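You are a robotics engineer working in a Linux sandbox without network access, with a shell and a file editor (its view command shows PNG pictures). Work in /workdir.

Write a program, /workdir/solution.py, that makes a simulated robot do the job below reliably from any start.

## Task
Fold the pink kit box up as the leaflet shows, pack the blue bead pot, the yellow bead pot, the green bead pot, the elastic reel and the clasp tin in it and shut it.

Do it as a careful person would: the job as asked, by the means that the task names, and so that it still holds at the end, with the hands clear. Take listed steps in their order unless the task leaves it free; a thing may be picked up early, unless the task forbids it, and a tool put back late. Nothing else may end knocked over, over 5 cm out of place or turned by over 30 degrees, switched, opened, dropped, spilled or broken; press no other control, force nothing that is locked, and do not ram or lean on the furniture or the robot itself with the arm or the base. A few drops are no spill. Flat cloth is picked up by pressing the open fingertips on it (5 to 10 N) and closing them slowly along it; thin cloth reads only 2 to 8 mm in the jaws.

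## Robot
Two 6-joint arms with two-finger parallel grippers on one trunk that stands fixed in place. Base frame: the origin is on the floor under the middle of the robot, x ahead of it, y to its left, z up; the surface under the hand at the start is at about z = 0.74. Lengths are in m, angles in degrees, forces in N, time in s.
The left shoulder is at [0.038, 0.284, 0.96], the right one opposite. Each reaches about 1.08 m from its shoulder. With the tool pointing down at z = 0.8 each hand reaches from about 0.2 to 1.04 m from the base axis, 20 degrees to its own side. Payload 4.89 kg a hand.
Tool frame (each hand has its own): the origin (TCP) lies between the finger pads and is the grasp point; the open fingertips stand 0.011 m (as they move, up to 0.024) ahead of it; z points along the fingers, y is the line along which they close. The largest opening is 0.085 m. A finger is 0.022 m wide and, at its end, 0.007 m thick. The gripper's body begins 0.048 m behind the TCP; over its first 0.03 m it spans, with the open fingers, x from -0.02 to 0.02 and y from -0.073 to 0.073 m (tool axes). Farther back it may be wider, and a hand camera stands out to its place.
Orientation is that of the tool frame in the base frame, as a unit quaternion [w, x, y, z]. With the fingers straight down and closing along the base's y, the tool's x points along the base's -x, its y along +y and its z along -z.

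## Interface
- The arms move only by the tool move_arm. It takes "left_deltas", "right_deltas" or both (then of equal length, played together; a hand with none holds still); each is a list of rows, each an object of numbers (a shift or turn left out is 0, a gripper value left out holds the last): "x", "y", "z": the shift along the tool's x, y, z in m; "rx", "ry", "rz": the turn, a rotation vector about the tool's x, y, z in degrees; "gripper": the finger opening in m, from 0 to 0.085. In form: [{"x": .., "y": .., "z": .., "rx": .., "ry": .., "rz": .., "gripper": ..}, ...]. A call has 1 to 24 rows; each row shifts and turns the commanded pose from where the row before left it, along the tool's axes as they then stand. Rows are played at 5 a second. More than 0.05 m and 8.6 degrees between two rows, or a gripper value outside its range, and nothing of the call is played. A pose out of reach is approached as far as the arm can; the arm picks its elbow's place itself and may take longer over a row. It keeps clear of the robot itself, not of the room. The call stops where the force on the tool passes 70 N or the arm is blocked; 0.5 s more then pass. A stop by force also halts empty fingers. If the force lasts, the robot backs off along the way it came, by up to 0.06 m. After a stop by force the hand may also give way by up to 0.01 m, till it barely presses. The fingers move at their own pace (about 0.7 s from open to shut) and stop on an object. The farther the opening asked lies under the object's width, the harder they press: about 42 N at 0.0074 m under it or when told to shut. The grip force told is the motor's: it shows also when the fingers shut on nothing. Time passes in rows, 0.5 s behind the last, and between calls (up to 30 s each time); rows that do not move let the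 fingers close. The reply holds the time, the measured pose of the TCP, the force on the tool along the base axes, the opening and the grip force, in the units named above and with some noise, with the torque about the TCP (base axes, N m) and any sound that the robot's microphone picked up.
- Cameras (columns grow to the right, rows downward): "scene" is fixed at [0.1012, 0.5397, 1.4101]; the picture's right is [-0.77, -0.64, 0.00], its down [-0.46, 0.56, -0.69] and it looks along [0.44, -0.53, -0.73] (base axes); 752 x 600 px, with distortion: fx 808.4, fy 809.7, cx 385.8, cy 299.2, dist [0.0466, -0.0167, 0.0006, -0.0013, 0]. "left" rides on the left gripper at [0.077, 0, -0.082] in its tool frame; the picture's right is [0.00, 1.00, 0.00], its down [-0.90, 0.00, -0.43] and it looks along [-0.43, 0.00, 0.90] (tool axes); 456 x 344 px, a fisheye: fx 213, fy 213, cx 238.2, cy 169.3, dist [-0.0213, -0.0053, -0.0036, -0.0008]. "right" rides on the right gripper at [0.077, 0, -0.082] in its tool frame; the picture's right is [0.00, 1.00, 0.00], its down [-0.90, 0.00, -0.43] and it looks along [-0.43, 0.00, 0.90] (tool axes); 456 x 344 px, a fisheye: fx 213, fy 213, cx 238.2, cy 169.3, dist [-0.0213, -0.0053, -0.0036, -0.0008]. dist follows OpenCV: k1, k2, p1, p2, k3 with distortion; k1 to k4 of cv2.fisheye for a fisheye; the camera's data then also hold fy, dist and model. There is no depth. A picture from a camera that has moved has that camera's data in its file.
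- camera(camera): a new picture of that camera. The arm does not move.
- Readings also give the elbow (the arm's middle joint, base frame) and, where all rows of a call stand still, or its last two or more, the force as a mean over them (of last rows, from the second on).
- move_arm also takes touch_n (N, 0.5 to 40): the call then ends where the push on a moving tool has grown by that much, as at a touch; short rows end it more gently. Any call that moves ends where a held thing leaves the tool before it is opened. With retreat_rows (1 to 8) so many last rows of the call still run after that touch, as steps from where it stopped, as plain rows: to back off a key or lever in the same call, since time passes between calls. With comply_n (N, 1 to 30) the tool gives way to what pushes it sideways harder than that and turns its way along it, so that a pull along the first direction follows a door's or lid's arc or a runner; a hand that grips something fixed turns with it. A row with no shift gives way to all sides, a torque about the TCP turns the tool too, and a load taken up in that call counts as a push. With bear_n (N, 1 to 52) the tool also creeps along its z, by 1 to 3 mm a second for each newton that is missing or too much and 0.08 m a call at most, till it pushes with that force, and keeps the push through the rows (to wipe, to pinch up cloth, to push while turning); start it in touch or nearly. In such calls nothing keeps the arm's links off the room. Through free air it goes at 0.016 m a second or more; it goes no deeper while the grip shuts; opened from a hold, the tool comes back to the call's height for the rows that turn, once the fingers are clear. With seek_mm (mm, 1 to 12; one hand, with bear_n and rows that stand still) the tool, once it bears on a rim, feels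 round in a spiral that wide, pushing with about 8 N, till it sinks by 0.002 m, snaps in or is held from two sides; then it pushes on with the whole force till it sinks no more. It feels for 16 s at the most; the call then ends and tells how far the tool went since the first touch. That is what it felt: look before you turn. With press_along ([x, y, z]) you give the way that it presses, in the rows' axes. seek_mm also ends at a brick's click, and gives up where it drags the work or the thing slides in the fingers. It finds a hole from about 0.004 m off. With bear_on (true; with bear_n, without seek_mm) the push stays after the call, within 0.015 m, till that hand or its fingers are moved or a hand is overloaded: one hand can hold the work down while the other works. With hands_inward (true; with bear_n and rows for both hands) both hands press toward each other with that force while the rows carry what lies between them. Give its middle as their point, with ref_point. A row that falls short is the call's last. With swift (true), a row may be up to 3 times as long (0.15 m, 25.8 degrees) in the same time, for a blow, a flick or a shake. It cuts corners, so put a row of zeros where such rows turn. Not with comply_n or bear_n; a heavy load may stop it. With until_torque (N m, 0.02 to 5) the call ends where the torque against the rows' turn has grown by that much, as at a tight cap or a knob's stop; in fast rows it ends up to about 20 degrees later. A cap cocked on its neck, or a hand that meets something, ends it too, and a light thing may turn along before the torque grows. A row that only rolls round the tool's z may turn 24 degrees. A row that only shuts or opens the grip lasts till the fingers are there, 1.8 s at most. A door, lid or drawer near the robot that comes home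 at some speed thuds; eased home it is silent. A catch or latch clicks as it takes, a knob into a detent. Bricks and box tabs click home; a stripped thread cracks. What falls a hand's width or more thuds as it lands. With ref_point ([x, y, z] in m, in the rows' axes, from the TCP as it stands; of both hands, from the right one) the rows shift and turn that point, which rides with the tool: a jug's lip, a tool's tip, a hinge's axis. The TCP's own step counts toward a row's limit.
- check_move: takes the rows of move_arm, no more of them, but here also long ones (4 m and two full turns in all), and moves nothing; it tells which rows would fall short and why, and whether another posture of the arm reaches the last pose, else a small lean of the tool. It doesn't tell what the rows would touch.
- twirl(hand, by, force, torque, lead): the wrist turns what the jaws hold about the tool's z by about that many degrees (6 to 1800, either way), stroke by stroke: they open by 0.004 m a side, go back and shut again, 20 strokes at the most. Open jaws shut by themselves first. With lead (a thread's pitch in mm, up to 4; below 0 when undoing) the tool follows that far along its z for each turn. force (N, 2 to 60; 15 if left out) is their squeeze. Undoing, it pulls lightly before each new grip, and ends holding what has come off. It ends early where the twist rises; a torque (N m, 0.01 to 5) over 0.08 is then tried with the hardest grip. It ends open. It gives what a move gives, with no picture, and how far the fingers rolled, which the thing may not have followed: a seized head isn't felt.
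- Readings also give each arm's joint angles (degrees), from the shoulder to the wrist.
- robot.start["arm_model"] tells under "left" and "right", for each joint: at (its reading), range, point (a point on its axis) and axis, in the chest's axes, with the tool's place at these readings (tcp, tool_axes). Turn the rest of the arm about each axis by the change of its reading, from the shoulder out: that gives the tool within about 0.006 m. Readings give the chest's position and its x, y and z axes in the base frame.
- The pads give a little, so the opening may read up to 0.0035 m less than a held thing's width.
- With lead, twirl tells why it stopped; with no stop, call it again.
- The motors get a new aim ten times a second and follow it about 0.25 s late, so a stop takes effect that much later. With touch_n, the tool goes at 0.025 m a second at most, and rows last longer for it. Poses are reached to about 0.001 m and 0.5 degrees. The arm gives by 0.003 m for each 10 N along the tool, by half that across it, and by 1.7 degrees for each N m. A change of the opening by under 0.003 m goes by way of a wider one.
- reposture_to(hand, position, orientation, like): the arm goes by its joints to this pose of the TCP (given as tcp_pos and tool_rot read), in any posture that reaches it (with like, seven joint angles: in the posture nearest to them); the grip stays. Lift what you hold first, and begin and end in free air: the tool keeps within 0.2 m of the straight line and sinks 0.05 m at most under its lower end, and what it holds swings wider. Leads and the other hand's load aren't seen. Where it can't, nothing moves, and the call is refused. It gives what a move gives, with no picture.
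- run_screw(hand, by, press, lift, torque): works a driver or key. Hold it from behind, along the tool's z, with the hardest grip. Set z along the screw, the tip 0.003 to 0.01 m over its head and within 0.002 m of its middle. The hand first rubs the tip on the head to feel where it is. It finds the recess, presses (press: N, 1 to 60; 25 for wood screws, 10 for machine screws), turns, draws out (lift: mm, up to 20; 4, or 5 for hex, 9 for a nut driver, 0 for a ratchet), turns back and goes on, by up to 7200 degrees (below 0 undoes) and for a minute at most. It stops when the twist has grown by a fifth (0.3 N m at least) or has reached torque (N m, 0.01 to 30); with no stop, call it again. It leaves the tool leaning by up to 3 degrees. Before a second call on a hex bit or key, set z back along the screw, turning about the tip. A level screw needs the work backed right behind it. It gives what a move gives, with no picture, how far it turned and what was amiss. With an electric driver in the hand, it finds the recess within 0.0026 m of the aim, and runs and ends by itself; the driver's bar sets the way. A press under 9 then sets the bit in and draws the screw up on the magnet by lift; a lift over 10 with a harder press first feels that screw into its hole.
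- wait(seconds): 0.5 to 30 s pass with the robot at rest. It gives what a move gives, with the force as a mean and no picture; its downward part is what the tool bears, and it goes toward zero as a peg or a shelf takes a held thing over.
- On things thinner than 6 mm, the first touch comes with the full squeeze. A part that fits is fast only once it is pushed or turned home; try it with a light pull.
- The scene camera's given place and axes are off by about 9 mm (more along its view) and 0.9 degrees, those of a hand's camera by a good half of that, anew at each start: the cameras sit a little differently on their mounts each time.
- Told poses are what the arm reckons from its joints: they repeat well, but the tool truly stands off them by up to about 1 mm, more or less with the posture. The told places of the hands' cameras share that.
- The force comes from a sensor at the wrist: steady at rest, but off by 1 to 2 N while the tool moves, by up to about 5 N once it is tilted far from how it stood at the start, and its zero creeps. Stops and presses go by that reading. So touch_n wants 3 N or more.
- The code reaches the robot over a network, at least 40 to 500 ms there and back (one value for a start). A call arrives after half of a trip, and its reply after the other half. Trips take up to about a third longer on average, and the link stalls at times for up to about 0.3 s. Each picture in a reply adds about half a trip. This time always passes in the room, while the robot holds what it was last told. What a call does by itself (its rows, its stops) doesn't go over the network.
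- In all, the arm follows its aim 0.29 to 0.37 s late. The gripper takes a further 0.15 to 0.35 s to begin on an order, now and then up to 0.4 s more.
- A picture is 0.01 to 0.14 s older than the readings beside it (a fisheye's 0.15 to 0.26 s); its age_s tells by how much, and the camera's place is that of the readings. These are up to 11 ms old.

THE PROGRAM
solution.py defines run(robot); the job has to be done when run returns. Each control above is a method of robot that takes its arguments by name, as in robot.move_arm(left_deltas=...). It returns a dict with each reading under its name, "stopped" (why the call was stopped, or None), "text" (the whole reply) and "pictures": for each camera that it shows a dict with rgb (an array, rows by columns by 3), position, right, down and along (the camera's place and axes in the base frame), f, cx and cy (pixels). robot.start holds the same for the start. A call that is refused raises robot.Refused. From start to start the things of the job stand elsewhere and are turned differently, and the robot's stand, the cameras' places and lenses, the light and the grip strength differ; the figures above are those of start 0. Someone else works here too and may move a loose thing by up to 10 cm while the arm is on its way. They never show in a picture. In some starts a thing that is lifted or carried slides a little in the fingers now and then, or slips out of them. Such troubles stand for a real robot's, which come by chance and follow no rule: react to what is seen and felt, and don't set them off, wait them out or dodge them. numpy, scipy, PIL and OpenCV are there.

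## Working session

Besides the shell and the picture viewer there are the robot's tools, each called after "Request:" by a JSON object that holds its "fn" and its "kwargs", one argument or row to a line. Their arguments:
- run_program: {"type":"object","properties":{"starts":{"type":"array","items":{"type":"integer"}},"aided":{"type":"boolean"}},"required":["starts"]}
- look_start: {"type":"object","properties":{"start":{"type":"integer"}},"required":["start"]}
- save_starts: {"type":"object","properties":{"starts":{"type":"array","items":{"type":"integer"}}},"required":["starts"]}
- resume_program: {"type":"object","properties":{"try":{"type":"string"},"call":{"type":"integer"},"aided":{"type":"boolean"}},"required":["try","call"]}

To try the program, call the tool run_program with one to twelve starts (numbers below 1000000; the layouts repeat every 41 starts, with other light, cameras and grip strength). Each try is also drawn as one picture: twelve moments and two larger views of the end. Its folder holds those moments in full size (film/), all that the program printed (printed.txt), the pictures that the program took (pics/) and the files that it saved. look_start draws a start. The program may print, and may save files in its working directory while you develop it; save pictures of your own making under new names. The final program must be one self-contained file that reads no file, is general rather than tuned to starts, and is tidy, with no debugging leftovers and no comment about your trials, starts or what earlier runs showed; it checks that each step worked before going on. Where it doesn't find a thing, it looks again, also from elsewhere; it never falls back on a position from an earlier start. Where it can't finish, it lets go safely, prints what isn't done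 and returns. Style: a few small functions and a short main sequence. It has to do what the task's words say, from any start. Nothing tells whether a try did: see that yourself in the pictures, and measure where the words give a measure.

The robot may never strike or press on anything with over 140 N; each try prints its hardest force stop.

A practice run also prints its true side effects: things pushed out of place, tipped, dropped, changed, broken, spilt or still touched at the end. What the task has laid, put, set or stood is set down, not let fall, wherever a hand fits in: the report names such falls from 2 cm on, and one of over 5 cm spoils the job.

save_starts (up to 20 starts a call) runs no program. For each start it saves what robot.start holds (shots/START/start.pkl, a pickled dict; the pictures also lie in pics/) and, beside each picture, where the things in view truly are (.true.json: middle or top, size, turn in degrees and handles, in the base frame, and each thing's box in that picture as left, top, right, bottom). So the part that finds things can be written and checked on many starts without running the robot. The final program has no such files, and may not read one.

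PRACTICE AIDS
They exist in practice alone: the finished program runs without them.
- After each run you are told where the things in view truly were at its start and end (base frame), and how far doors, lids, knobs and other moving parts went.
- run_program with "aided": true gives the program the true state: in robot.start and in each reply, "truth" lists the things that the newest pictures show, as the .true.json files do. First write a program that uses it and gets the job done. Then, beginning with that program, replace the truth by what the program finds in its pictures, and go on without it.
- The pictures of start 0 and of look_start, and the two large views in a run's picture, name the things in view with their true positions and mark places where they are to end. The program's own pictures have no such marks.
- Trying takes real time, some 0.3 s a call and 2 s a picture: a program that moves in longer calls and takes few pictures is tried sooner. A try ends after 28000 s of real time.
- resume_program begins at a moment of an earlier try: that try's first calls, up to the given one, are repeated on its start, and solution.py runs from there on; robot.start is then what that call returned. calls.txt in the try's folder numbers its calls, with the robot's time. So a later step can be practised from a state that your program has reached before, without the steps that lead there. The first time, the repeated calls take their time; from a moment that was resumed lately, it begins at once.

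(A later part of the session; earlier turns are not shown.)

```bash
cd /workdir && wc -l dev/src/*.py && cat dev/src/e_steps.py
```

```text
  165 dev/src/a_geo.py
  269 dev/src/b_see.py
  167 dev/src/c_arm.py
  240 dev/src/d_cell.py
  452 dev/src/e_steps.py
 1293 total
# ---------------------------------------------------------------- getting ready

def look_round(cell, places, yaws):
    """Pictures from both hands, each over one of two places."""
    places, pictures = sorted(places, key=lambda place: -place[1]), []
    for yaw in yaws:
        cell.travel({hand: tool(place, yaw) for hand, place in zip(HANDS, places)}, dict.fromkeys(HANDS, 0))
        pictures += [cell.picture(hand) for hand in HANDS]
    return pictures


def find_box(cell, mounts=()):
    """Searches the table for the box from high up; gives the pictures that show it."""
    angles, yaws = {}, np.arange(0, 360, 3)
    if cell.box:
        angles, yaws = cell.box.angles, yaws[cell.box.pose[:2, 0] @ (cos(yaws), sin(yaws)) > cos(50)]
    rough = search_box(angles, yaws, [cell.picture(hand) for hand in HANDS])
    for ahead in (0.5, 0.35, 0.65):
        middle = carry(rough.pose, (-0.05, 0.03, 0.3)) if rough else np.array([ahead, 0, TABLE + 0.3])
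        middle[:2] = middle[:2].clip((0.35, -0.15), (0.7, 0.15))
        pictures = look_round(cell, (middle + 0.2 * Y, middle - 0.2 * Y), (110, 250, 180))
        rough = search_box(angles, yaws, pictures)
        box = rough and track_box(rough, pictures, cell.touched, mounts)
        if box:
            cell.box = box
            return pictures
    raise Trouble('the box is not to be seen')


def find_box_again(cell):
    try:
        cell.look(*HANDS, loose=cell.touched)
    except Trouble:
        cell.note_things(find_box(cell))


def survey(cell):
    """Finds the blank, calibrates the hand cameras on it and maps the table."""
    mounts = list(cell.mounts.values())
    pictures = find_box(cell, mounts)
    pictures += look_round(cell, carry(cell.box.pose, [(0, -0.1, 0.13), (0, 0.2, 0.13)]), (180,))
    box = track_box(cell.box, pictures, mounts=mounts)
    if not box:
        raise Trouble('the blank has moved')
    cell.box, cell.ground = box, Ground(box, pictures)
    cell.note_things(pictures)
    find_things(cell, THINGS)


def find_things(cell, names):
    """Looks from one place after another until these things have been seen."""
    for yaw, ahead in product((180, 120, 240), (0.55, 0.72, 0.38)):
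        if not all(name in cell.things for name in names):
            cell.note_things(look_round(cell, [(ahead, y, TABLE + 0.26) for y in (0.2, -0.2)], [yaw]))


def best_move(cell, borne, free, turns):
    """The (x, y, turn) of the box that best puts `borne` on the table and `free` in the clear."""
    box, ground = cell.box, cell.ground
    moves = np.array(list(product(np.arange(-12, 13) / 100, np.arange(-20, 13) / 100, turns)))

    def moved(points, share=1.0):
        (x, y, yaw), (u, v, _) = share * moves.T[..., None], np.transpose(points)
        x, y = x + u * cos(yaw) - v * sin(yaw), y + u * sin(yaw) + v * cos(yaw)
        return carry(box.pose, np.stack([x, y, 0 * x], axis=-1))[..., :2]

    def room(places):
        gaps = [norm(places - pose[:2, 3]) - 0.025 for pose in cell.things.values()]
        return np.min([ground.read(ground.room, places), places[..., 0] - 0.15, *gaps], axis=(0, 2))

    outline = np.vstack(list(Box(shift(), box.angles).outlines().values()))[::3]
    swept = np.min([room(moved(outline, share)) for share in (0.25, 0.5, 0.75, 1)], axis=0)
    effort = (2 + norm(moves * (20, 20, 0.08)) + crowding(swept + 0.005)) * moves.any(axis=1)
    places = moved(free)
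    away = norm(abs(places) - ARM_ROOT[:2])
    reach = np.min([away - 0.28, 0.84 - away, places[..., 0] - 0.185], axis=(0, 2))
    inland = ground.read(ground.inland, moved(borne)).min(axis=1)
    return moves[(crowding(np.array([inland, room(places), reach])).sum(axis=0) + effort).argmin()]


def make_room(cell, borne, free):
    """Slides the box to where the next folds can be made: by its front wall, or under a fingertip."""
    walled = cell.box.angles['inner wall'] > 45
    x, y, yaw = best_move(cell, borne, free, range(-20, 21, 5) if walled else [0])
    if not (x or y or yaw):
        return
    slide = [shift(x * share, y * share) @ turn(Z, yaw * share) for share in (0, 0, 0.25, 0.5, 0.75, 1, 1)]
    start = tool((0, -0.078, 0.028)) if walled else tool((0, 0.03, 0.005), 4, (1, 1))
    job = cell.begin([start, slide[-1] @ start], IN_PLACE, gap=0.035 * walled, touched=FRONT)
    cell.look(job.hand)
    job.land(start)
    if walled:
        job.grip(0)
    job.move([pose @ shift(z=-0.006 * (not walled)) @ start for pose in slide], step=0.008)
    if walled:
        job.grip(0.035)
    cell.box.pose = cell.box.pose @ slide[-1]
    cell.lift(job.hand)
    cell.look(*HANDS)


# ---------------------------------------------------------------- folding

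IN_PLACE = [(shift(), spin) for spin in HALF_TURNS]
FRONT = ('front wall', 'wall top', 'inner wall', 'left front ear', 'right front ear')
COVER = ('back wall', 'lid', 'flap', 'left wing', 'right wing')
ON_FRONT_WALL = np.array([tool((0, -0.0828, 0.053), yaw, (0, -lean))
                          for yaw in range(-135, -44, 15) for lean in (10, 18, 26)])


def finger(x, z, lean=0):
    """A shut hand in a crease's frame, with the near edge of its tip at x and z."""
    return tool((x, 0, z), 0, (lean, 0), at=(-0.011, 0, TIP))


def at_crease(name, offsets=(0,)):
    return [(PANELS[name].crease @ shift(y=y), spin) for y in offsets for spin in HALF_TURNS]


def confirm(cell, angles, slack=25, about=()):
    """Looks whether creases rest at these `angles`; others are only guessed to be `about` so."""
    guesses = {**angles, **dict(about)}
    cell.box = cell.box.bent(guesses)
    cell.look(*HANDS, loose=list(guesses))
    for name, angle in angles.items():
        if abs(cell.box.angles[name] - angle) > slack:
            raise Trouble(f'the {name} rests at {cell.box.angles[name]:.0f} degrees')
    cell.box = cell.box.bent(angles)


def pry_up(job, reach):
    """Lifts a flat panel by its edge: once to loosen it, then till it stands."""
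    outside = finger(reach + 0.011, 0.003)
    stand = [finger((reach - 0.007) * cos(a), reach * (sin(a) - 0.23)) for a in range(15, 61, 5)]
    for bite, z in ((0.009, -0.0007), (0.01, -0.0007), (0.012, -0.001)):
        loosen = [finger(reach * cos(a) - bite, reach * sin(a) + z) for a in range(0, 37, 3)]
        job.move([pose @ turn(Z, 4) for pose in (finger(reach + 0.004, z), *loosen)], step=0.003)
        job.move([finger(reach + 0.009, 0.4 * reach), outside, outside], step=0.008)
        if job.push([finger(reach + 0.002, 0.001)] + stand + [finger(-0.008, 0.72 * reach)], step=0.005) > 1.8:
            return
        job.move([finger(reach + 0.011, 0.8 * reach), outside, outside], step=0.008)
    raise Trouble('the card does not come up')


def fold_up(cell, name, overbend, dwell, rest):
    """Bends a side, a wing or the flap so far over that it springs back to `rest`."""
    crease, reach = PANELS[name].crease, PANELS[name].reach
    bend = [finger(0.73 * reach * cos(a) - 0.002, 0.73 * reach * sin(a)) for a in np.linspace(60, overbend, 9)]
    job = cell.begin_held([finger(reach + 0.011, 0.003), bend[3], bend[-1]], at_crease(name, (0, -0.02, 0.02)),
                          cell.holds(carry(crease, grid([-0.11], (-0.03, 0, 0.03)))),
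                          touched=[name], stages=[{name: 90}, {name: overbend}])
    if cell.box.angles[name] < 50:
        pry_up(job, reach)
    else:
        job.move([finger(reach, 0.6 * reach)] + bend[:4], step=0.008)
    job.move(bend[4:])
    if dwell:
        cell.arms.wait(dwell)
    job.move(bend[::-1] + [finger(0.8 * reach, 0.7 * reach)], step=0.01)
    cell.lift(*HANDS)
    confirm(cell, {name: rest}, about={ear: -17 for ear, panel in PANELS.items() if panel.parent == name})


def fold_ear(cell, side, end):
    """Sweeps an ear round into the box, then nudges its side upright again."""
    name, sx, sy = f'{side} {end} ear', SIDES[side], 1 if end == 'back' else -1

    def orbit(angle, radius=0.046, z=0.011):
        place = sx * (0.08 - radius * sin(angle)), sy * (0.078 + radius * cos(angle)), z
        lean = sx * np.interp(angle, (-38, -5, 20, 90), (0, 12, 12, 0)), sy * np.interp(angle, (-20, 45), (0, 10))
        return tool(place, 90, lean)

    def nudge(x, z=0.035):
        return tool((sx * x, sy * 0.055, z), 90, (0, sy * 6))

    sweep = [orbit(a) for a in np.linspace(-20, 149, 16)]
    job = cell.begin_held([orbit(-38, 0.054), orbit(0), orbit(45), orbit(90), sweep[-1], nudge(0.087), nudge(0.112)],
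                          [(shift(), turn(Z, spin)) for spin in range(0, 360, 30)],
                          cell.holds(grid((-0.025, 0, 0.025), [-sy * 0.035])), touched=[f'{side} side', name])
    job.move(sweep)
    job.move(sweep[:5:-1] + [orbit(45, z=HOVER)])
    if end == 'front':
        job.move([nudge(0.112, 0.075)] * 2 + [nudge(0.112)] * 2 + [nudge(0.1)] + [nudge(0.087)] * 6
                 + [nudge(0.095), nudge(0.11), nudge(0.11, HOVER)], step=0.03)
    confirm(cell, {f'{side} side': 86, name: 88})


def lift_front(cell):
    """Kinks the front strip's end up, gets a finger under it and creases it at the floor."""
    outside = finger(0.1155, 0.003)
    kink = [finger(0.05 + np.interp(a, (0, 12), (0.05, 0.0475)) * cos(a), 0.051 * sin(a) - 0.0005)
            for a in range(0, 46, 3)]
    stand = [finger((0.101 - 0.011 * sin(a)) * cos(a), (0.101 - 0.011 * sin(a)) * sin(a) + 0.001)
             for a in (*range(0, 30, 3), *range(30, 91, 6))]
    job = cell.begin_held([outside, stand[12], stand[-1]], at_crease('front wall'), cell.holds([(0, 0.045, 0)]),
                          touched=FRONT)
    job.move([finger(0.109, -0.0005), *kink], step=0.003)
    job.move([finger(0.112, 0.022), outside, outside], step=0.006)
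    job.move(stand, step=0.012)
    job.move([finger(0.0585, 0.085), finger(0.1085, 0.07), finger(0.1085, 0.12)], step=0.02)
    confirm(cell, {'front wall': 35}, slack=20, about={'inner wall': 15})


def roll_front(cell):
    """Rolls the inner wall over the front ears and clicks its tabs into the floor."""
    gap, ahead = 0.045, 0.0212

    def jaws(y, z, lean=0, at=0.0):
        return tool((0, y, z), 0, (0, lean), at=(0, -at, ahead))

    back = gap / 2 + 0.0065
    wall = [jaws(-0.083 - 0.09 * cos(a), 0.09 * sin(a), -10, back) for a in np.linspace(35, 90, 8)]
    over = [jaws(-0.079 + 0.044 * sin(a), 0.053 + 0.04 * cos(a), -10 * cos(a), back) for a in range(0, 91, 10)]
    seat = [jaws(y, z, 3, gap / 2) for y, z in ((-.054, .005), (-.062, .005), (-.083, .012), (-.083, .012),
                                                (-.083, .012), (-.083, .004))]
    start, astride = jaws(-0.185, 0.05, -10, back), jaws(-0.078, 0.018)
    job = cell.begin_held([start, wall[-1], over[-1], seat[0]], IN_PLACE, cell.holds([(0, 0.045, 0)]), 0.016,
                          gap=gap, touched=FRONT)
    job.move(wall)
    job.move(over)
    cell.box = cell.box.bent(dict(zip(FRONT, (89.5, 82, 97, 90, 90))))
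    job.move([jaws(-0.066, 0.04), astride], step=0.004)
    for _ in range(2):
        job.move(seat, step=0.003)
        job.move([astride], step=0.006)
        thickness = job.grip(0)
        if cell.arms.clicks < 2:
            job.move([shift(z=-0.005) @ astride] * 3 + [astride], step=0.003)
        job.grip(gap)
        if 0.006 < thickness < 0.0125:
            return
    raise Trouble('the tabs are not in their slots')


def crease_back_wall(cell):
    """Lifts the cover by its flap, so that a finger fits under it afterwards."""
    def pinch(angle, z=0.018):
        pull, lean = 0.002 * min(angle / 10, 1), 14 + angle / 6
        return PANELS['back wall'].folded(angle) @ tool((0, 0.2846 + z * sin(lean) + pull, z * cos(lean)), 0, (0, lean))

    job = cell.begin_held([pinch(max(cell.box.angles['back wall'], 0)), pinch(48)], IN_PLACE, ON_FRONT_WALL, 0.007,
                          gap=0.04, touched=COVER)
    if not 0.0007 < job.grip(0) < 0.008:
        raise Trouble('the fingers missed the flap')
    job.move([pinch(a) for a in (*np.linspace(max(cell.box.angles['back wall'], 3), 48, 11), *[48] * 12)])
    job.move([pinch(a) for a in range(45, 19, -5)])
    job.grip(0.04)
    job.move([pinch(20, 0.07), shift(z=0.03) @ pinch(20, 0.07)])
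    confirm(cell, {'back wall': 22}, slack=16, about={'lid': 0, 'flap': 72})


def hook(angle):
    """A finger under the far end of the lid, with the cover raised by this angle."""
    return finger(0.18 * cos(angle), 0.18 * sin(angle), np.interp(angle, (15, 80), (32, 10)))


def swing_cover_up(cell, then=(), stages=()):
    """Hooks a finger under the lid and stands the back wall upright."""
    swing = [hook(a) for a in np.linspace(np.clip(cell.box.angles['back wall'] - 20, 5.5, 30), 90, 20)]
    job = cell.begin_held([shift(0.05) @ swing[0], swing[10], swing[-1], *then],
                          at_crease('back wall', (0, -0.03, 0.03)), ON_FRONT_WALL, 0.007,
                          touched=COVER, stages=stages)
    job.move(swing[:1], step=0.008)
    job.move(swing)
    return job


def raise_back_wall(cell):
    job = swing_cover_up(cell)
    cell.arms.wait(10)
    job.move([hook(a) for a in range(85, 29, -5)] + [shift(0.05) @ hook(30)])
    confirm(cell, {'back wall': 37}, about={'lid': 0})


def shut(cell):
    """Lowers the lid, tucks its flap behind the front wall and presses it home."""
    def on_lid(angle):
        return finger(0.002 * sin(angle) - 0.11 * cos(angle), 0.051 + 0.11 * sin(angle) + 0.002 * cos(angle),
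                      np.clip(angle, 0, 15))

    job = swing_cover_up(cell, [on_lid(57), on_lid(13)], [{'back wall': 90, 'lid': 33}])
    cell.box = cell.box.bent({'back wall': 45, 'lid': 15})      # where the cover would spring back to
    job.move([on_lid(a) for a in (85, 75, 65, 57)], step=0.012, touch_n=10)
    stand = shift(z=0.01) @ np.linalg.inv(cell.box.pose) @ cell.arms.aim[cell.holder]
    tucker, cell.holder = Job(cell, cell.holder, shift(), stand), None
    tucker.move([shift(z=0.004)] * 2 + [shift(y=-0.045)], step=0.015)
    job.move([on_lid(a) for a in range(51, 20, -6)], step=0.007, touch_n=10)
    tucker.move([shift(y=0.004)], step=0.005)
    if job.push([on_lid(12)], step=0.004) > 9:
        raise Trouble('the flap has caught on the front wall')
    tucker.move([shift(y=-0.025), shift(0, -0.07, 0.06)], step=0.03)
    if job.push([on_lid(-1)], step=0.003) > 12:
        raise Trouble('something keeps the lid from going down')
    cell.arms.wait(10)
    job.move([shift(z=0.025) @ on_lid(-1)], step=0.003)
    cell.lift(*HANDS, height=0.15)
    cell.box = cell.box.bent({'back wall': 88, 'flap': 87})
    confirm(cell, {}, about={'lid': 92})
    if cell.box.angles['lid'] < 80:
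        raise Trouble('the lid has sprung open')


# ---------------------------------------------------------------- packing

def grasp(width, z=0.002):
    """The hand on a thing that stands at the origin."""
    return tool((0, 0, z), at=(0, 0, np.interp(width, (0.02, 0.04, 0.06), (0.0237, 0.0219, 0.0185))))


def pick(cell, name, places):
    """Picks the thing up after a close look at it, in a grasp that suits one of the `places`."""
    width = THINGS[name][0]
    yaws = range(0, 360, 180 if name == 'clasp tin' else 20)
    tilts = [shift(z=-0.011 * abs(sin(tilt))) @ turn(Y, tilt, 0.022 * Z) for tilt in (0, -20, 20, -38, 38)]
    placings, obstacles = [cell.paths([grasp(width)], product(places, [tilt])) for tilt in tilts], cell.obstacles([name])
    later = {hand: [cell.rate(hand, paths, width, obstacles)[0].min() for paths in placings] * len(yaws)
             for hand in HANDS}
    for _ in range(4):
        find_things(cell, [name])
        if name not in cell.things:
            raise Trouble(f'the {name} is not to be seen')
        planned = cell.things.pop(name)
        frame = np.linalg.inv(cell.box.pose) @ planned
        ways = [(frame @ turn(Z, yaw), tilt) for yaw in yaws for tilt in tilts]
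        job = cell.begin([grasp(width)], ways, gap=width + 0.022, hands=later)
        seen = cell.note_things([cell.picture(job.hand)]).get(name)
        if seen is not None and norm((seen - planned)[:3, 3]) < 0.012:
            break
    else:
        raise Trouble(f'the {name} is not where it seemed to be')
    twist = np.degrees(np.arctan(planned[:3, 1] @ seen[:3, 0] / (planned[:3, 0] @ seen[:3, 0] + 1e-9)))
    job.frame = np.linalg.inv(cell.box.pose) @ shift(*(seen - planned)[:3, 3]) @ cell.box.pose @ job.frame
    job.frame = job.frame @ turn(Z, twist * (name == 'clasp tin'))
    job.land(grasp(width))
    if abs(job.grip(width - 0.012) - width + 0.001) > 0.005:
        raise Trouble(f'the fingers missed the {name}')
    del cell.things[name]
    return job


def free_places(cell, depth):
    """Where the next thing may go: first the middle, then beside it, then before and behind it."""
    middle, count = shift(0, 0.004, CARD), len(cell.packed)
    if not count:
        return [middle @ turn(Z, yaw) for yaw in range(0, 360, 45)]
    places = [middle @ turn(Z, yaw + 90 * (count > 2)) @ shift(0.025 + depth / 2) for yaw in (0, 180)]
    return [place @ half for place in places for half in HALF_TURNS
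            if all(norm((place - pose)[:3, 3]) > 0.02 for pose in cell.packed.values())]


def lower(job, width):
    """Lowers the held thing till it stands; gives how far above its place that is."""
    arms, (down,) = job.cell.arms, job.path([grasp(width, 0)])
    job.move([grasp(width, 0.025)] * 3, step=0.03)
    arms.settle([job.hand])
    arms.move({job.hand: [down]}, step=0.003, touch_n=4)
    return (arms.pose(job.hand) - down)[2, 3]


def pack(cell, name):
    """Carries the thing into the box; if that cannot be done, takes it back."""
    width, depth = THINGS[name]
    places = free_places(cell, depth)
    fetch = pick(cell, name, places)
    hand, back = fetch.hand, lifted(cell.arms.aim[fetch.hand])
    try:
        ways = [(place, fetch.spin) for place in places]
        job = cell.begin([grasp(width)], ways, gap=cell.arms.gap[hand], hands={hand: 0})
        cell.look(hand)
        if lower(job, width) > 0.012:
            raise Trouble(f'something is in the way of the {name}')
    except Trouble:
        cell.lift(hand)
        cell.travel({hand: back})
        lower(fetch, width)
        raise
    if cell.arms.opening(hand) < width - 0.007:
        raise Trouble(f'the {name} has slipped out')
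    job.grip(width + 0.008)
    cell.lift(hand)
    picture = cell.picture(hand)
    top = carry(cell.box.pose @ job.frame, grid(*[(-0.008, 0, 0.008)] * 2) + Z * THING_HEIGHT)
    if sample(picture.pink, picture.pixels(top)[None]).mean() > 0.7:
        raise Trouble(f'the {name} is not in its place')
    cell.things.pop(name, None)
    cell.packed[name] = job.frame


# ---------------------------------------------------------------- the job

def steps():
    """The job in order, as (what it achieves, the room it needs, function, arguments)."""
    floor = [*grid((-0.05, 0.05), (-0.05, 0.06)), (0, -0.09, 0), (0, 0.13, 0)]
    yield 'blank found', None, survey, ()
    room = floor, [*grid((-0.155, 0.155), [0]), *grid((-0.135, 0.135), (-0.14, 0.14))]
    for side in SIDES:
        yield f'{side} side up', room, fold_up, (f'{side} side', 152, 15, 88)
    for end, side in product(('back', 'front'), SIDES):
        yield f'{side} {end} ear in', room, fold_ear, (side, end)
    yield 'front wall up', (floor, grid((-0.02, 0.02), (-0.21, -0.24))), lift_front, ()
    yield 'inner wall rolled over', None, roll_front, ()
    room = [*floor, *grid((-0.04, 0.04), [0.2])], grid((-0.145, 0.145), [0.22])
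    for side in SIDES:
        yield f'{side} wing in', room, fold_up, (f'{side} wing', 150, 15, 90)
    room = [*floor, (0, 0.18, 0)], grid([0], (-0.12, 0.36, 0.465))
    yield 'flap in', room, fold_up, ('flap', 141, 0, 74)
    yield 'back wall creased', None, crease_back_wall, ()
    yield 'back wall up', room, raise_back_wall, ()
    for name in THINGS:
        yield f'{name} packed', None, pack, (name,)
    yield 'lid shut', None, shut, ()


def let_go(cell):
    """Opens any hand that grips something and lifts both hands clear."""
    arms = cell.arms
    for hand in HANDS:
        if arms.opening(hand) > arms.gap[hand] + 0.0007:
            arms.move({hand: [arms.aim[hand]]}, gaps={hand: min(arms.opening(hand) + 0.012, 0.085)})
    cell.lift(*HANDS, height=0.22)


def park(cell):
    cell.lift(*HANDS)
    cell.travel({hand: parked(hand) for hand in HANDS})


def attempt(cell, goal, room, step, arguments):
    """Does a step, taking a fresh look and trying again where it goes wrong."""
    cell.failed = []
    for tries in range(5):
        try:
            if tries and cell.ground:
                find_box_again(cell)
            if room:
                make_room(cell, *room)
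            step(cell, *arguments)
            return True
        except (Trouble, cell.arms.robot.Refused) as trouble:
            print(f'{goal}: {trouble}')
            cell.failed.append(cell.job)
            let_go(cell)
    return False


def run(robot):
    cell = Cell(robot)
    to_do = list(steps())
    while to_do and attempt(cell, *to_do[0]):
        del to_do[0]
    attempt(cell, 'hands clear', None, park, ())
    print('Not done: ' + ', '.join(goal for goal, *_ in to_do) if to_do else 'The box is packed and shut.')
```

```bash
cd /workdir && cat dev/src/c_arm.py dev/src/d_cell.py
```

```text
# ---------------------------------------------------------------- the arms

ARM_ROOT = np.array([0.06, 0.42, 0.96])


def arm_axes(hand, wrist, along):
    """For wrist centres and tool directions: the arm's root, its plane and its wrist axis."""
    side = HANDS[hand]
    root = ARM_ROOT * (1, side, 1)
    away = (wrist - root)[..., :2]
    pan = np.arctan2(away[..., 1], away[..., 0]) + side * np.arcsin(0.134 / norm(away).clip(0.14))
    ahead = np.stack([np.cos(pan), np.sin(pan), 0 * pan], axis=-1)
    outward = side * np.cross(Z, ahead)
    return root, ahead, outward, side * unit(np.cross(along, outward))


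def wrist_of(poses):
    return poses[..., :3, 3] - 0.242 * poses[..., :3, 2]


def roll_of(hand, poses):
    """The angle of the last joint."""
    x, along = poses[..., :3, 0], poses[..., :3, 2]
    zero = -arm_axes(hand, wrist_of(poses), along)[3]
    return np.degrees(np.arctan2((np.cross(zero, x) * along).sum(-1), (zero * x).sum(-1)))


def between(hand, start, end, shares):
    """Poses on the way from start to end, with the last joint staying in its range."""
    shares = np.asarray(shares)[:, None]
    poses = start + shares[..., None] * (end - start)
    along = poses[:, :3, 2] = unit(poses[:, :3, 2])
    zero = -arm_axes(hand, wrist_of(poses), along)[3]
    roll = (1 - shares) * roll_of(hand, start) + shares * roll_of(hand, end)
    poses[:, :3, 0] = cos(roll) * zero + sin(roll) * np.cross(along, zero)
    poses[:, :3, 1] = np.cross(along, poses[:, :3, 0])
    return poses


def rows_between(hand, start, ends):
    """How many rows the way to each end takes at travelling speed."""
    tilt = np.degrees(norm(ends[..., :3, 2] - start[:3, 2]))
    roll = roll_of(hand, ends) - roll_of(hand, start)
    return np.hypot(norm(ends[..., :3, 3] - start[:3, 3]) / 0.04, np.hypot(tilt, roll) / 7.5)


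def hand_balls(gap):
    """The hand as balls (x, y, z, radius) in the tool frame."""
    balls = [(0, side * y, height, radius) for side in (-1, 1) for y, height, radius in (
        (gap / 2 + .001, .01, .01), (gap / 2 + .001, .028, .01), (.45 * gap + .016, .058, .017),
        (.2 * gap + .045, .082, .017), (.1 * gap + .04, .105, .018))]
    balls += [(0, 0, .085, .02), (0, 0, .125, .038), (0, 0, .165, .04), (0, 0, .215, .042),
              (.077, 0, .105, .021), (.055, 0, .13, .016), (-.045, 0, .14, .022)]
    return np.array(balls) * (1, 1, -1, 1) + (0, 0, TIP, 0)


def arm_balls(hand, poses, gap):
    """Hand and arm as balls for each pose: centres, radii, and the reach to spare."""
    wrist = wrist_of(poses)
    root, ahead, outward, axis = arm_axes(hand, wrist, poses[..., :3, 2])
    bend = wrist - 0.1 * axis
    far, high = ((bend - root) * ahead).sum(-1), (bend - root)[..., 2]
    span = np.hypot(far, high)
    rise = np.arctan2(high, far) + np.arccos(((.425 ** 2 + span ** 2 - .392 ** 2) / (.85 * span)).clip(-1, 1))
    elbow = root + 0.425 * (np.cos(rise)[..., None] * ahead + np.sin(rise)[..., None] * Z)
    joints = [wrist, bend, bend + .127 * outward, elbow, elbow - .138 * outward, root - .138 * outward]
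    own = hand_balls(gap)
    centres = [poses[..., :3, :3] @ ball[:3] + poses[..., :3, 3] for ball in own]
    radii = list(own[:, 3])
    for a, b, count, radius in zip(joints, joints[1:], (2, 3, 7, 2, 5), (.052, .052, .05, .065, .06)):
        centres += [a + (b - a) * k / count for k in range(count)]
        radii += [radius] * count
    from_trunk = poses[..., 0, 3] - 0.06 * (poses[..., 0, 2] + abs(poses[..., 0, 1])) - 0.185
    spare = np.min([(168 - abs(roll_of(hand, poses))) / 600, 0.8 - span, span - 0.16, far - 0.06, from_trunk], axis=0)
    return np.stack(centres, axis=-2), np.array(radii), spare


def parked(hand):
    return tool((0.4, 0.42 * HANDS[hand], TABLE + 0.3), 180)


class Arms:
    """Moves the hands through poses in the base frame and keeps their readings."""

    def __init__(self, robot):
        self.robot, self.reading = robot, dict(robot.start)
        self.aim = {hand: self.pose(hand) for hand in HANDS}
        self.gap = dict.fromkeys(HANDS, 0.085)
        self.tare = dict.fromkeys(HANDS, 0.0)
        self.clicks = 0

    def pose(self, hand):
        pose = shift(*self.reading[f'{hand}_tcp_pos'])
        pose[:3, :3] = Rotation.from_quat(np.roll(self.reading[f'{hand}_tool_rot'], -1)).as_matrix()
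        return pose

    def force(self, hand):
        return np.array(self.reading.get(f'{hand}_mean force') or self.reading[f'{hand}_wrist_force'])

    def load(self, hand):
        return norm(self.force(hand) - self.tare[hand])

    def opening(self, hand):
        return self.reading[f'{hand}_finger_gap']

    def miss(self, hands):
        return max(norm((self.pose(hand) - self.aim[hand])[:3, 3]) for hand in hands)

    def rows(self, paths, step):
        """Cuts paths of equally many poses into rows of at most `step` metres."""
        rows, now = {hand: [] for hand in paths}, dict(self.aim)
        for poses in zip(*paths.values()):
            moves = [np.linalg.inv(now[hand]) @ pose for hand, pose in zip(paths, poses)]
            spins = [Rotation.from_matrix(move[:3, :3]).as_rotvec(degrees=True) for move in moves]
            count = 1 + int(max(max(norm(move[:3, 3]) for move in moves) / step, norm(spins).max() / 8.5))
            for hand, move, spin in zip(paths, moves, spins):
                for k in range(count):
                    values = *(move[:3, 3] @ turn(spin, k / count)[:3, :3]), *spin
                    rows[hand].append({key: float(value) / count for key, value
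                                       in zip(('x', 'y', 'z', 'rx', 'ry', 'rz'), values)})
            now.update(zip(paths, poses))
        return rows

    def move(self, paths, step=0.049, gaps=(), **options):
        """Plays the paths together; gives False where the hands did not get to their ends."""
        rows = self.rows(paths, step)
        for hand, gap in dict(gaps).items():
            rows[hand][0]['gripper'] = self.gap[hand] = float(gap)
        short = False
        for first in range(0, len(next(iter(rows.values()))), 24):
            chunk = {f'{hand}_deltas': own[first:first + 24] for hand, own in rows.items()}
            self.reading = self.robot.move_arm(**chunk, **options)
            self.clicks += self.reading['text'].count('click')
            short = short or 'out of reach' in self.reading['text']
            if self.reading['stopped']:
                self.aim_here(HANDS)
                return False
        self.aim.update({hand: path[-1] for hand, path in paths.items()})
        return not short or self.aim_here(paths) < 0.015

    def aim_here(self, hands):
        """Takes the hands' places for their aims; gives how far off those were."""
        miss = self.miss(hands)
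        self.aim.update({hand: self.pose(hand) for hand in hands})
        return miss

    def follow(self, paths, **options):
        if not self.move(paths, **options):
            raise Trouble(self.reading['stopped'] or 'the arm does not reach that far')

    def settle(self, hands):
        """Zeroes the force of hands that rest in free air, and any drift of their aim."""
        if self.miss(hands) > 0.003:
            self.wait(1)
            self.aim_here(hands)
        self.tare.update({hand: self.force(hand) for hand in hands})

    def land(self, poses):
        """Takes hands straight down to their poses, feeling their way over the last of it."""
        self.follow({hand: [shift(z=0.022) @ pose] * 3 for hand, pose in poses.items()}, step=0.03)
        self.settle(poses)
        self.follow({hand: [pose] for hand, pose in poses.items()}, step=0.005, touch_n=15)

    def wait(self, seconds):
        self.reading = self.robot.wait(seconds=seconds)


# ---------------------------------------------------------------- planning

TRUNK = np.array([(x, y / 50, z) for y in range(-25, 26) for x, z in ((.15, .76), (.15, .8), (.11, .8))])
HALF_TURNS = [turn(Z, 0), turn(Z, 180)]


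def crowding(clearance):
    """The cost of passing something this closely."""
    return 20 * np.exp(-np.maximum(clearance, -0.05) / 0.007)


def pressing(points, leans=(20, 30, 40)):
    """All the ways for a shut hand to stand on one of the points."""
    poses = []
    for lean in [(0, 0)] + [(k * cos(to), k * sin(to)) for k in leans for to in range(0, 360, 30)]:
        for yaw in range(0, 360, 30):
            up = tool((0, 0, 0), yaw, lean)[2, :2].round(2)
            poses.append(tool((0, 0, 0), yaw, lean, at=(*(-np.sign(up) * (0.011, 0.006)), TIP)))
    return np.concatenate([shift(*point) @ poses for point in points])


class Job:
    """A hand at work in a frame that rides on the box."""

    def __init__(self, cell, hand, frame, spin):
        self.cell, self.hand, self.frame, self.spin = cell, hand, frame, spin

    def path(self, poses):
        return [self.cell.box.pose @ self.frame @ pose @ self.spin for pose in poses]

    def move(self, poses, **options):
        self.cell.arms.follow({self.hand: self.path(poses)}, **options)

    def push(self, poses, **options):
        """Moves, stands still and gives the force that the hand then meets."""
        self.move(poses + poses[-1:] * 3, **options)
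        return self.cell.arms.load(self.hand)

    def land(self, pose):
        self.cell.arms.land({self.hand: self.path([pose])[0]})

    def grip(self, gap):
        arms = self.cell.arms
        arms.move({self.hand: [arms.aim[self.hand]]}, gaps={self.hand: gap})
        return arms.opening(self.hand)


class Cell:
    """The robot and what it knows of the box, the things and the table."""

    def __init__(self, robot):
        self.arms = Arms(robot)
        self.mounts = {hand: np.zeros(6) for hand in HANDS}
        self.box = self.ground = self.holder = self.job = None
        self.things, self.packed, self.touched, self.failed = {}, {}, (), []

    def picture(self, hand):
        arms = self.arms
        picture = Picture(arms.robot.camera(camera=hand)['pictures'][hand], self.mounts[hand])
        fingers = hand_balls(arms.opening(hand))[:10]
        picture.blot_out(carry(arms.pose(hand), fingers[:, :3]), fingers[:, 3])
        return picture

    def note_things(self, pictures):
        """Keeps the best view of each thing, unless another is known to stand there."""
        finds = [find for picture in pictures
                 for find in spot_things(picture, self.box, self.packed.values()).items()]
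        seen = {}
        for name, (pose, _) in sorted(finds, key=lambda find: find[1][1]):
            if name not in (*seen, *self.packed) and self.thing_at(pose[:3, 3], 0.02) in (name, None):
                seen[name] = self.things[name] = pose
        return seen

    def thing_at(self, place, within):
        return next((name for name, pose in self.things.items() if norm(pose[:3, 3] - place) < within), None)

    def look(self, *hands, loose=()):
        """Brings the box and the things up to date."""
        pictures = [self.picture(hand) for hand in hands]
        box = track_box(self.box, pictures, loose)
        if not box:
            raise Trouble('the box does not look as it should')
        if len(hands) > 1 or abs(box.outlines()['floor'] - self.box.outlines()['floor']).max() > 0.008:
            self.box = box      # one camera alone tells only a clear move from noise
        self.note_things(pictures)

    def holds(self, points):
        """The ways to press on those of the box's points that the table bears."""
        inland = self.ground.read(self.ground.inland, carry(self.box.pose, points)[None])[0]
        return pressing(np.asarray(points)[inland >= min(0.015, inland.max())] + Z * CARD)

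    def obstacles(self, without=(), stages=()):
        """All that a hand must not touch, with the box as it is and as it will be."""
        points = [TRUNK] + ([self.ground.clutter] if self.ground else [])
        if self.box:
            points += [self.box.bent(angles).raised(without) for angles in ({}, *stages)]
        rim = [(0.022 * cos(a), 0.022 * sin(a), THING_HEIGHT) for a in range(0, 360, 30)]
        points += [carry(pose, rim) for name, pose in self.things.items() if name not in without]
        points += [carry(self.box.pose @ pose, rim) for pose in self.packed.values()]
        return cKDTree(np.vstack(points))

    def paths(self, keys, ways):
        """For each way: the key poses, with the way down to them and up again."""
        paths = [Job(self, None, *way).path(keys) for way in ways]
        return np.array([[lifted(path[0]), *path, lifted(path[-1])] for path in paths])

    def rate(self, hand, paths, gap, obstacles):
        """The cost of each of the paths for this hand, with its balls."""
        centres, radii, spare = arm_balls(hand, paths, gap)
        clearance = obstacles.query(centres, distance_upper_bound=0.12)[0] - radii
        cost = crowding(clearance).max(axis=1).sum(axis=-1) / 2 + crowding(1.5 * spare.min(axis=1))
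        cost += 4 * (1 + paths[:, 0, 2, 2])
        return cost + rows_between(hand, self.arms.aim[hand], paths[:, 0]) / 15, centres, radii

    def stands(self, hand, holds, stages):
        """Where the other hand might be meanwhile: the best poses with costs and balls."""
        aim = self.arms.aim[hand]
        if holds is None:
            poses = between(hand, lifted(aim), parked(hand), np.linspace(0, 1, 7))
        else:
            poses = np.array([aim] * (hand == self.holder) + list(self.box.pose @ holds))
        cost, centres, radii = self.rate(hand, poses[:, None], 0, self.obstacles((), stages))
        cost[0] -= 3 * (hand == self.holder)
        best = np.argsort(cost)[:500]
        return poses[best], cost[best], centres[best, 0], radii

    def choose(self, keys, ways, holds, gap, touched, stages, hands):
        """The hand and the way that do the key poses best, and the other hand's pose."""
        paths, obstacles, options = self.paths(keys, ways), self.obstacles(touched), []
        for hand, later_cost in hands.items():
            cost, centres, radii = self.rate(hand, paths, gap, obstacles)
            cost += later_cost
            poses, extra, others, their_radii = self.stands(other(hand), holds, stages)
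            for index in np.argsort(cost)[:6]:
                apart = cdist(others.reshape(-1, 3), centres[index].reshape(-1, 3)) - np.tile(radii, len(keys) + 2)
                apart = (apart.min(axis=1).reshape(len(poses), -1) - their_radii).min(axis=1)
                total = cost[index] + extra + crowding(apart - 0.04 * (holds is None))
                total += 8 * sum(job.hand == hand and np.allclose((job.frame, job.spin), ways[index], atol=0.01)
                                 for job in self.failed if job)
                options.append((total.min(), hand, ways[index], poses[total.argmin()]))
        total, *best = min(options, key=lambda option: option[0])
        if total > 200:
            raise Trouble('there is no room for the hands')
        return best

    def route_cost(self, paths, obstacles, gaps):
        """How much closer to anything the hands come on the way than at its ends."""
        balls = {hand: arm_balls(hand, np.array(paths.get(hand, [self.arms.aim[hand]])), gaps[hand])
                 for hand in HANDS}
        (left, radii, _), (right, _, _) = balls.values()
        clearances = [(norm(left[:, :, None] - right[:, None]) - radii - radii[:, None]).min(axis=(1, 2))]
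        clearances += [(obstacles.query(balls[hand][0], distance_upper_bound=0.12)[0] - radii).min(axis=1)
                       for hand in paths]
        clearances += [balls[hand][2] + 0.02 for hand in paths]
        costs = crowding(np.array(np.broadcast_arrays(*clearances)) - 0.01)
        return (costs.max(axis=1) - costs[:, [0, -1]].max(axis=1)).sum()

    def travel(self, goals, gaps=()):
        """Takes hands through free air to their goals, by a detour if need be."""
        aim, obstacles = self.arms.aim, self.obstacles()
        stops = {hand: {'a': aim[hand], 'A': lifted(aim[hand], 0.26), 'P': parked(hand),
                        'G': lifted(goal, 0.26), 'g': goal} for hand, goal in goals.items()}
        routes = []
        for codes in product(('aggg', 'aagg', 'aaag', 'aAGg', 'aPPg', 'aPGg', 'aAPg'), repeat=len(goals)):
            paths = {hand: [aim[hand]] for hand in goals}
            for leg in range(3):
                ends = {hand: (stops[hand][code[leg]], stops[hand][code[leg + 1]])
                        for hand, code in zip(goals, codes)}
                count = int(max(rows_between(hand, *ends[hand]) for hand in goals) + 0.999)
                for hand in goals:
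                    paths[hand].extend(between(hand, *ends[hand], np.linspace(0, 1, count + 1)[1:]))
            risk = self.route_cost(paths, obstacles, {**self.arms.gap, **dict(gaps)})
            routes.append((risk + len(paths[hand]) / 10, paths))
            if risk < 0.5 and len(routes) == 1:
                break
        paths = min(routes, key=lambda route: route[0])[1]
        self.arms.follow({hand: path[1:] + [goals[hand]] * 2 for hand, path in paths.items()}, gaps=gaps)

    def lift(self, *hands, height=HOVER):
        """Takes hands straight up to where they pass over the walls."""
        aim = self.arms.aim
        paths = {hand: [lifted(aim[hand], height)] for hand in hands
                 if lifted(aim[hand], height)[2, 3] > aim[hand][2, 3] + 0.002}
        if paths:
            self.arms.move(paths, step=0.03)
        if self.holder in hands:
            self.holder = None

    def begin(self, keys, ways, holds=None, gap=0.0, touched=(), stages=(), hands=None):
        """Brings a hand over the first key pose, the other over a hold or out of the way.

        A way is a frame on the box with a spin of the tool.  `touched` names what
        the working hand may touch, and `stages` the folds that the box will go through.
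        `hands` gives those that may work, each with what its ways will cost later on.
        """
        if self.holder and not self.still_holds(holds):
            self.lift(*HANDS)
        hand, way, stand = self.choose(keys, ways, holds, gap, touched, stages, hands or dict.fromkeys(HANDS, 0))
        job, helper = Job(self, hand, *way), other(hand)
        self.job, self.touched = job, touched
        goals, gaps = {hand: lifted(job.path(keys)[0]), helper: lifted(stand)}, {hand: gap, helper: 0}
        if np.allclose(stand, self.arms.aim[helper]):
            del goals[helper]
        self.lift(*goals)
        self.travel(goals, {hand: gaps[hand] for hand in goals if gaps[hand] != self.arms.gap[hand]})
        return job

    def begin_held(self, keys, ways, holds, press=0.013, **options):
        """Sets a hand down at the first key pose, with the other pressing on one of the holds."""
        job = self.begin(keys, ways, holds, **options)
        self.look(*HANDS)
        if self.holder:
            job.land(keys[0])
            return job
        helper, holds = other(job.hand), self.box.pose @ holds
        hold = holds[abs(holds - self.arms.aim[helper])[:, :2].sum(axis=(1, 2)).argmin()]
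        self.arms.land({job.hand: job.path(keys)[0], helper: shift(z=0.004) @ hold})
        self.holder = helper
        self.arms.follow({helper: [shift(z=-press) @ hold] * 3}, step=0.004)
        if self.arms.load(helper) < 1200 * press:
            raise Trouble('the holding hand does not bear on the card')
        return job

    def still_holds(self, holds):
        """Whether the holding hand stands about where one of the holds is."""
        if holds is None:
            return False
        tips = (self.box.pose @ holds @ shift(z=TIP))[:, :3, 3]
        return norm(tips - carry(self.arms.aim[self.holder], Z * TIP)).min() < 0.02


def other(hand):
    return 'right' if hand == 'left' else 'left'


def lifted(pose, height=HOVER):
    """The pose, raised until the fingertips are at least this far over the table."""
    return shift(z=max(0.0, TABLE + height - carry(pose, Z * TIP)[2])) @ pose
```

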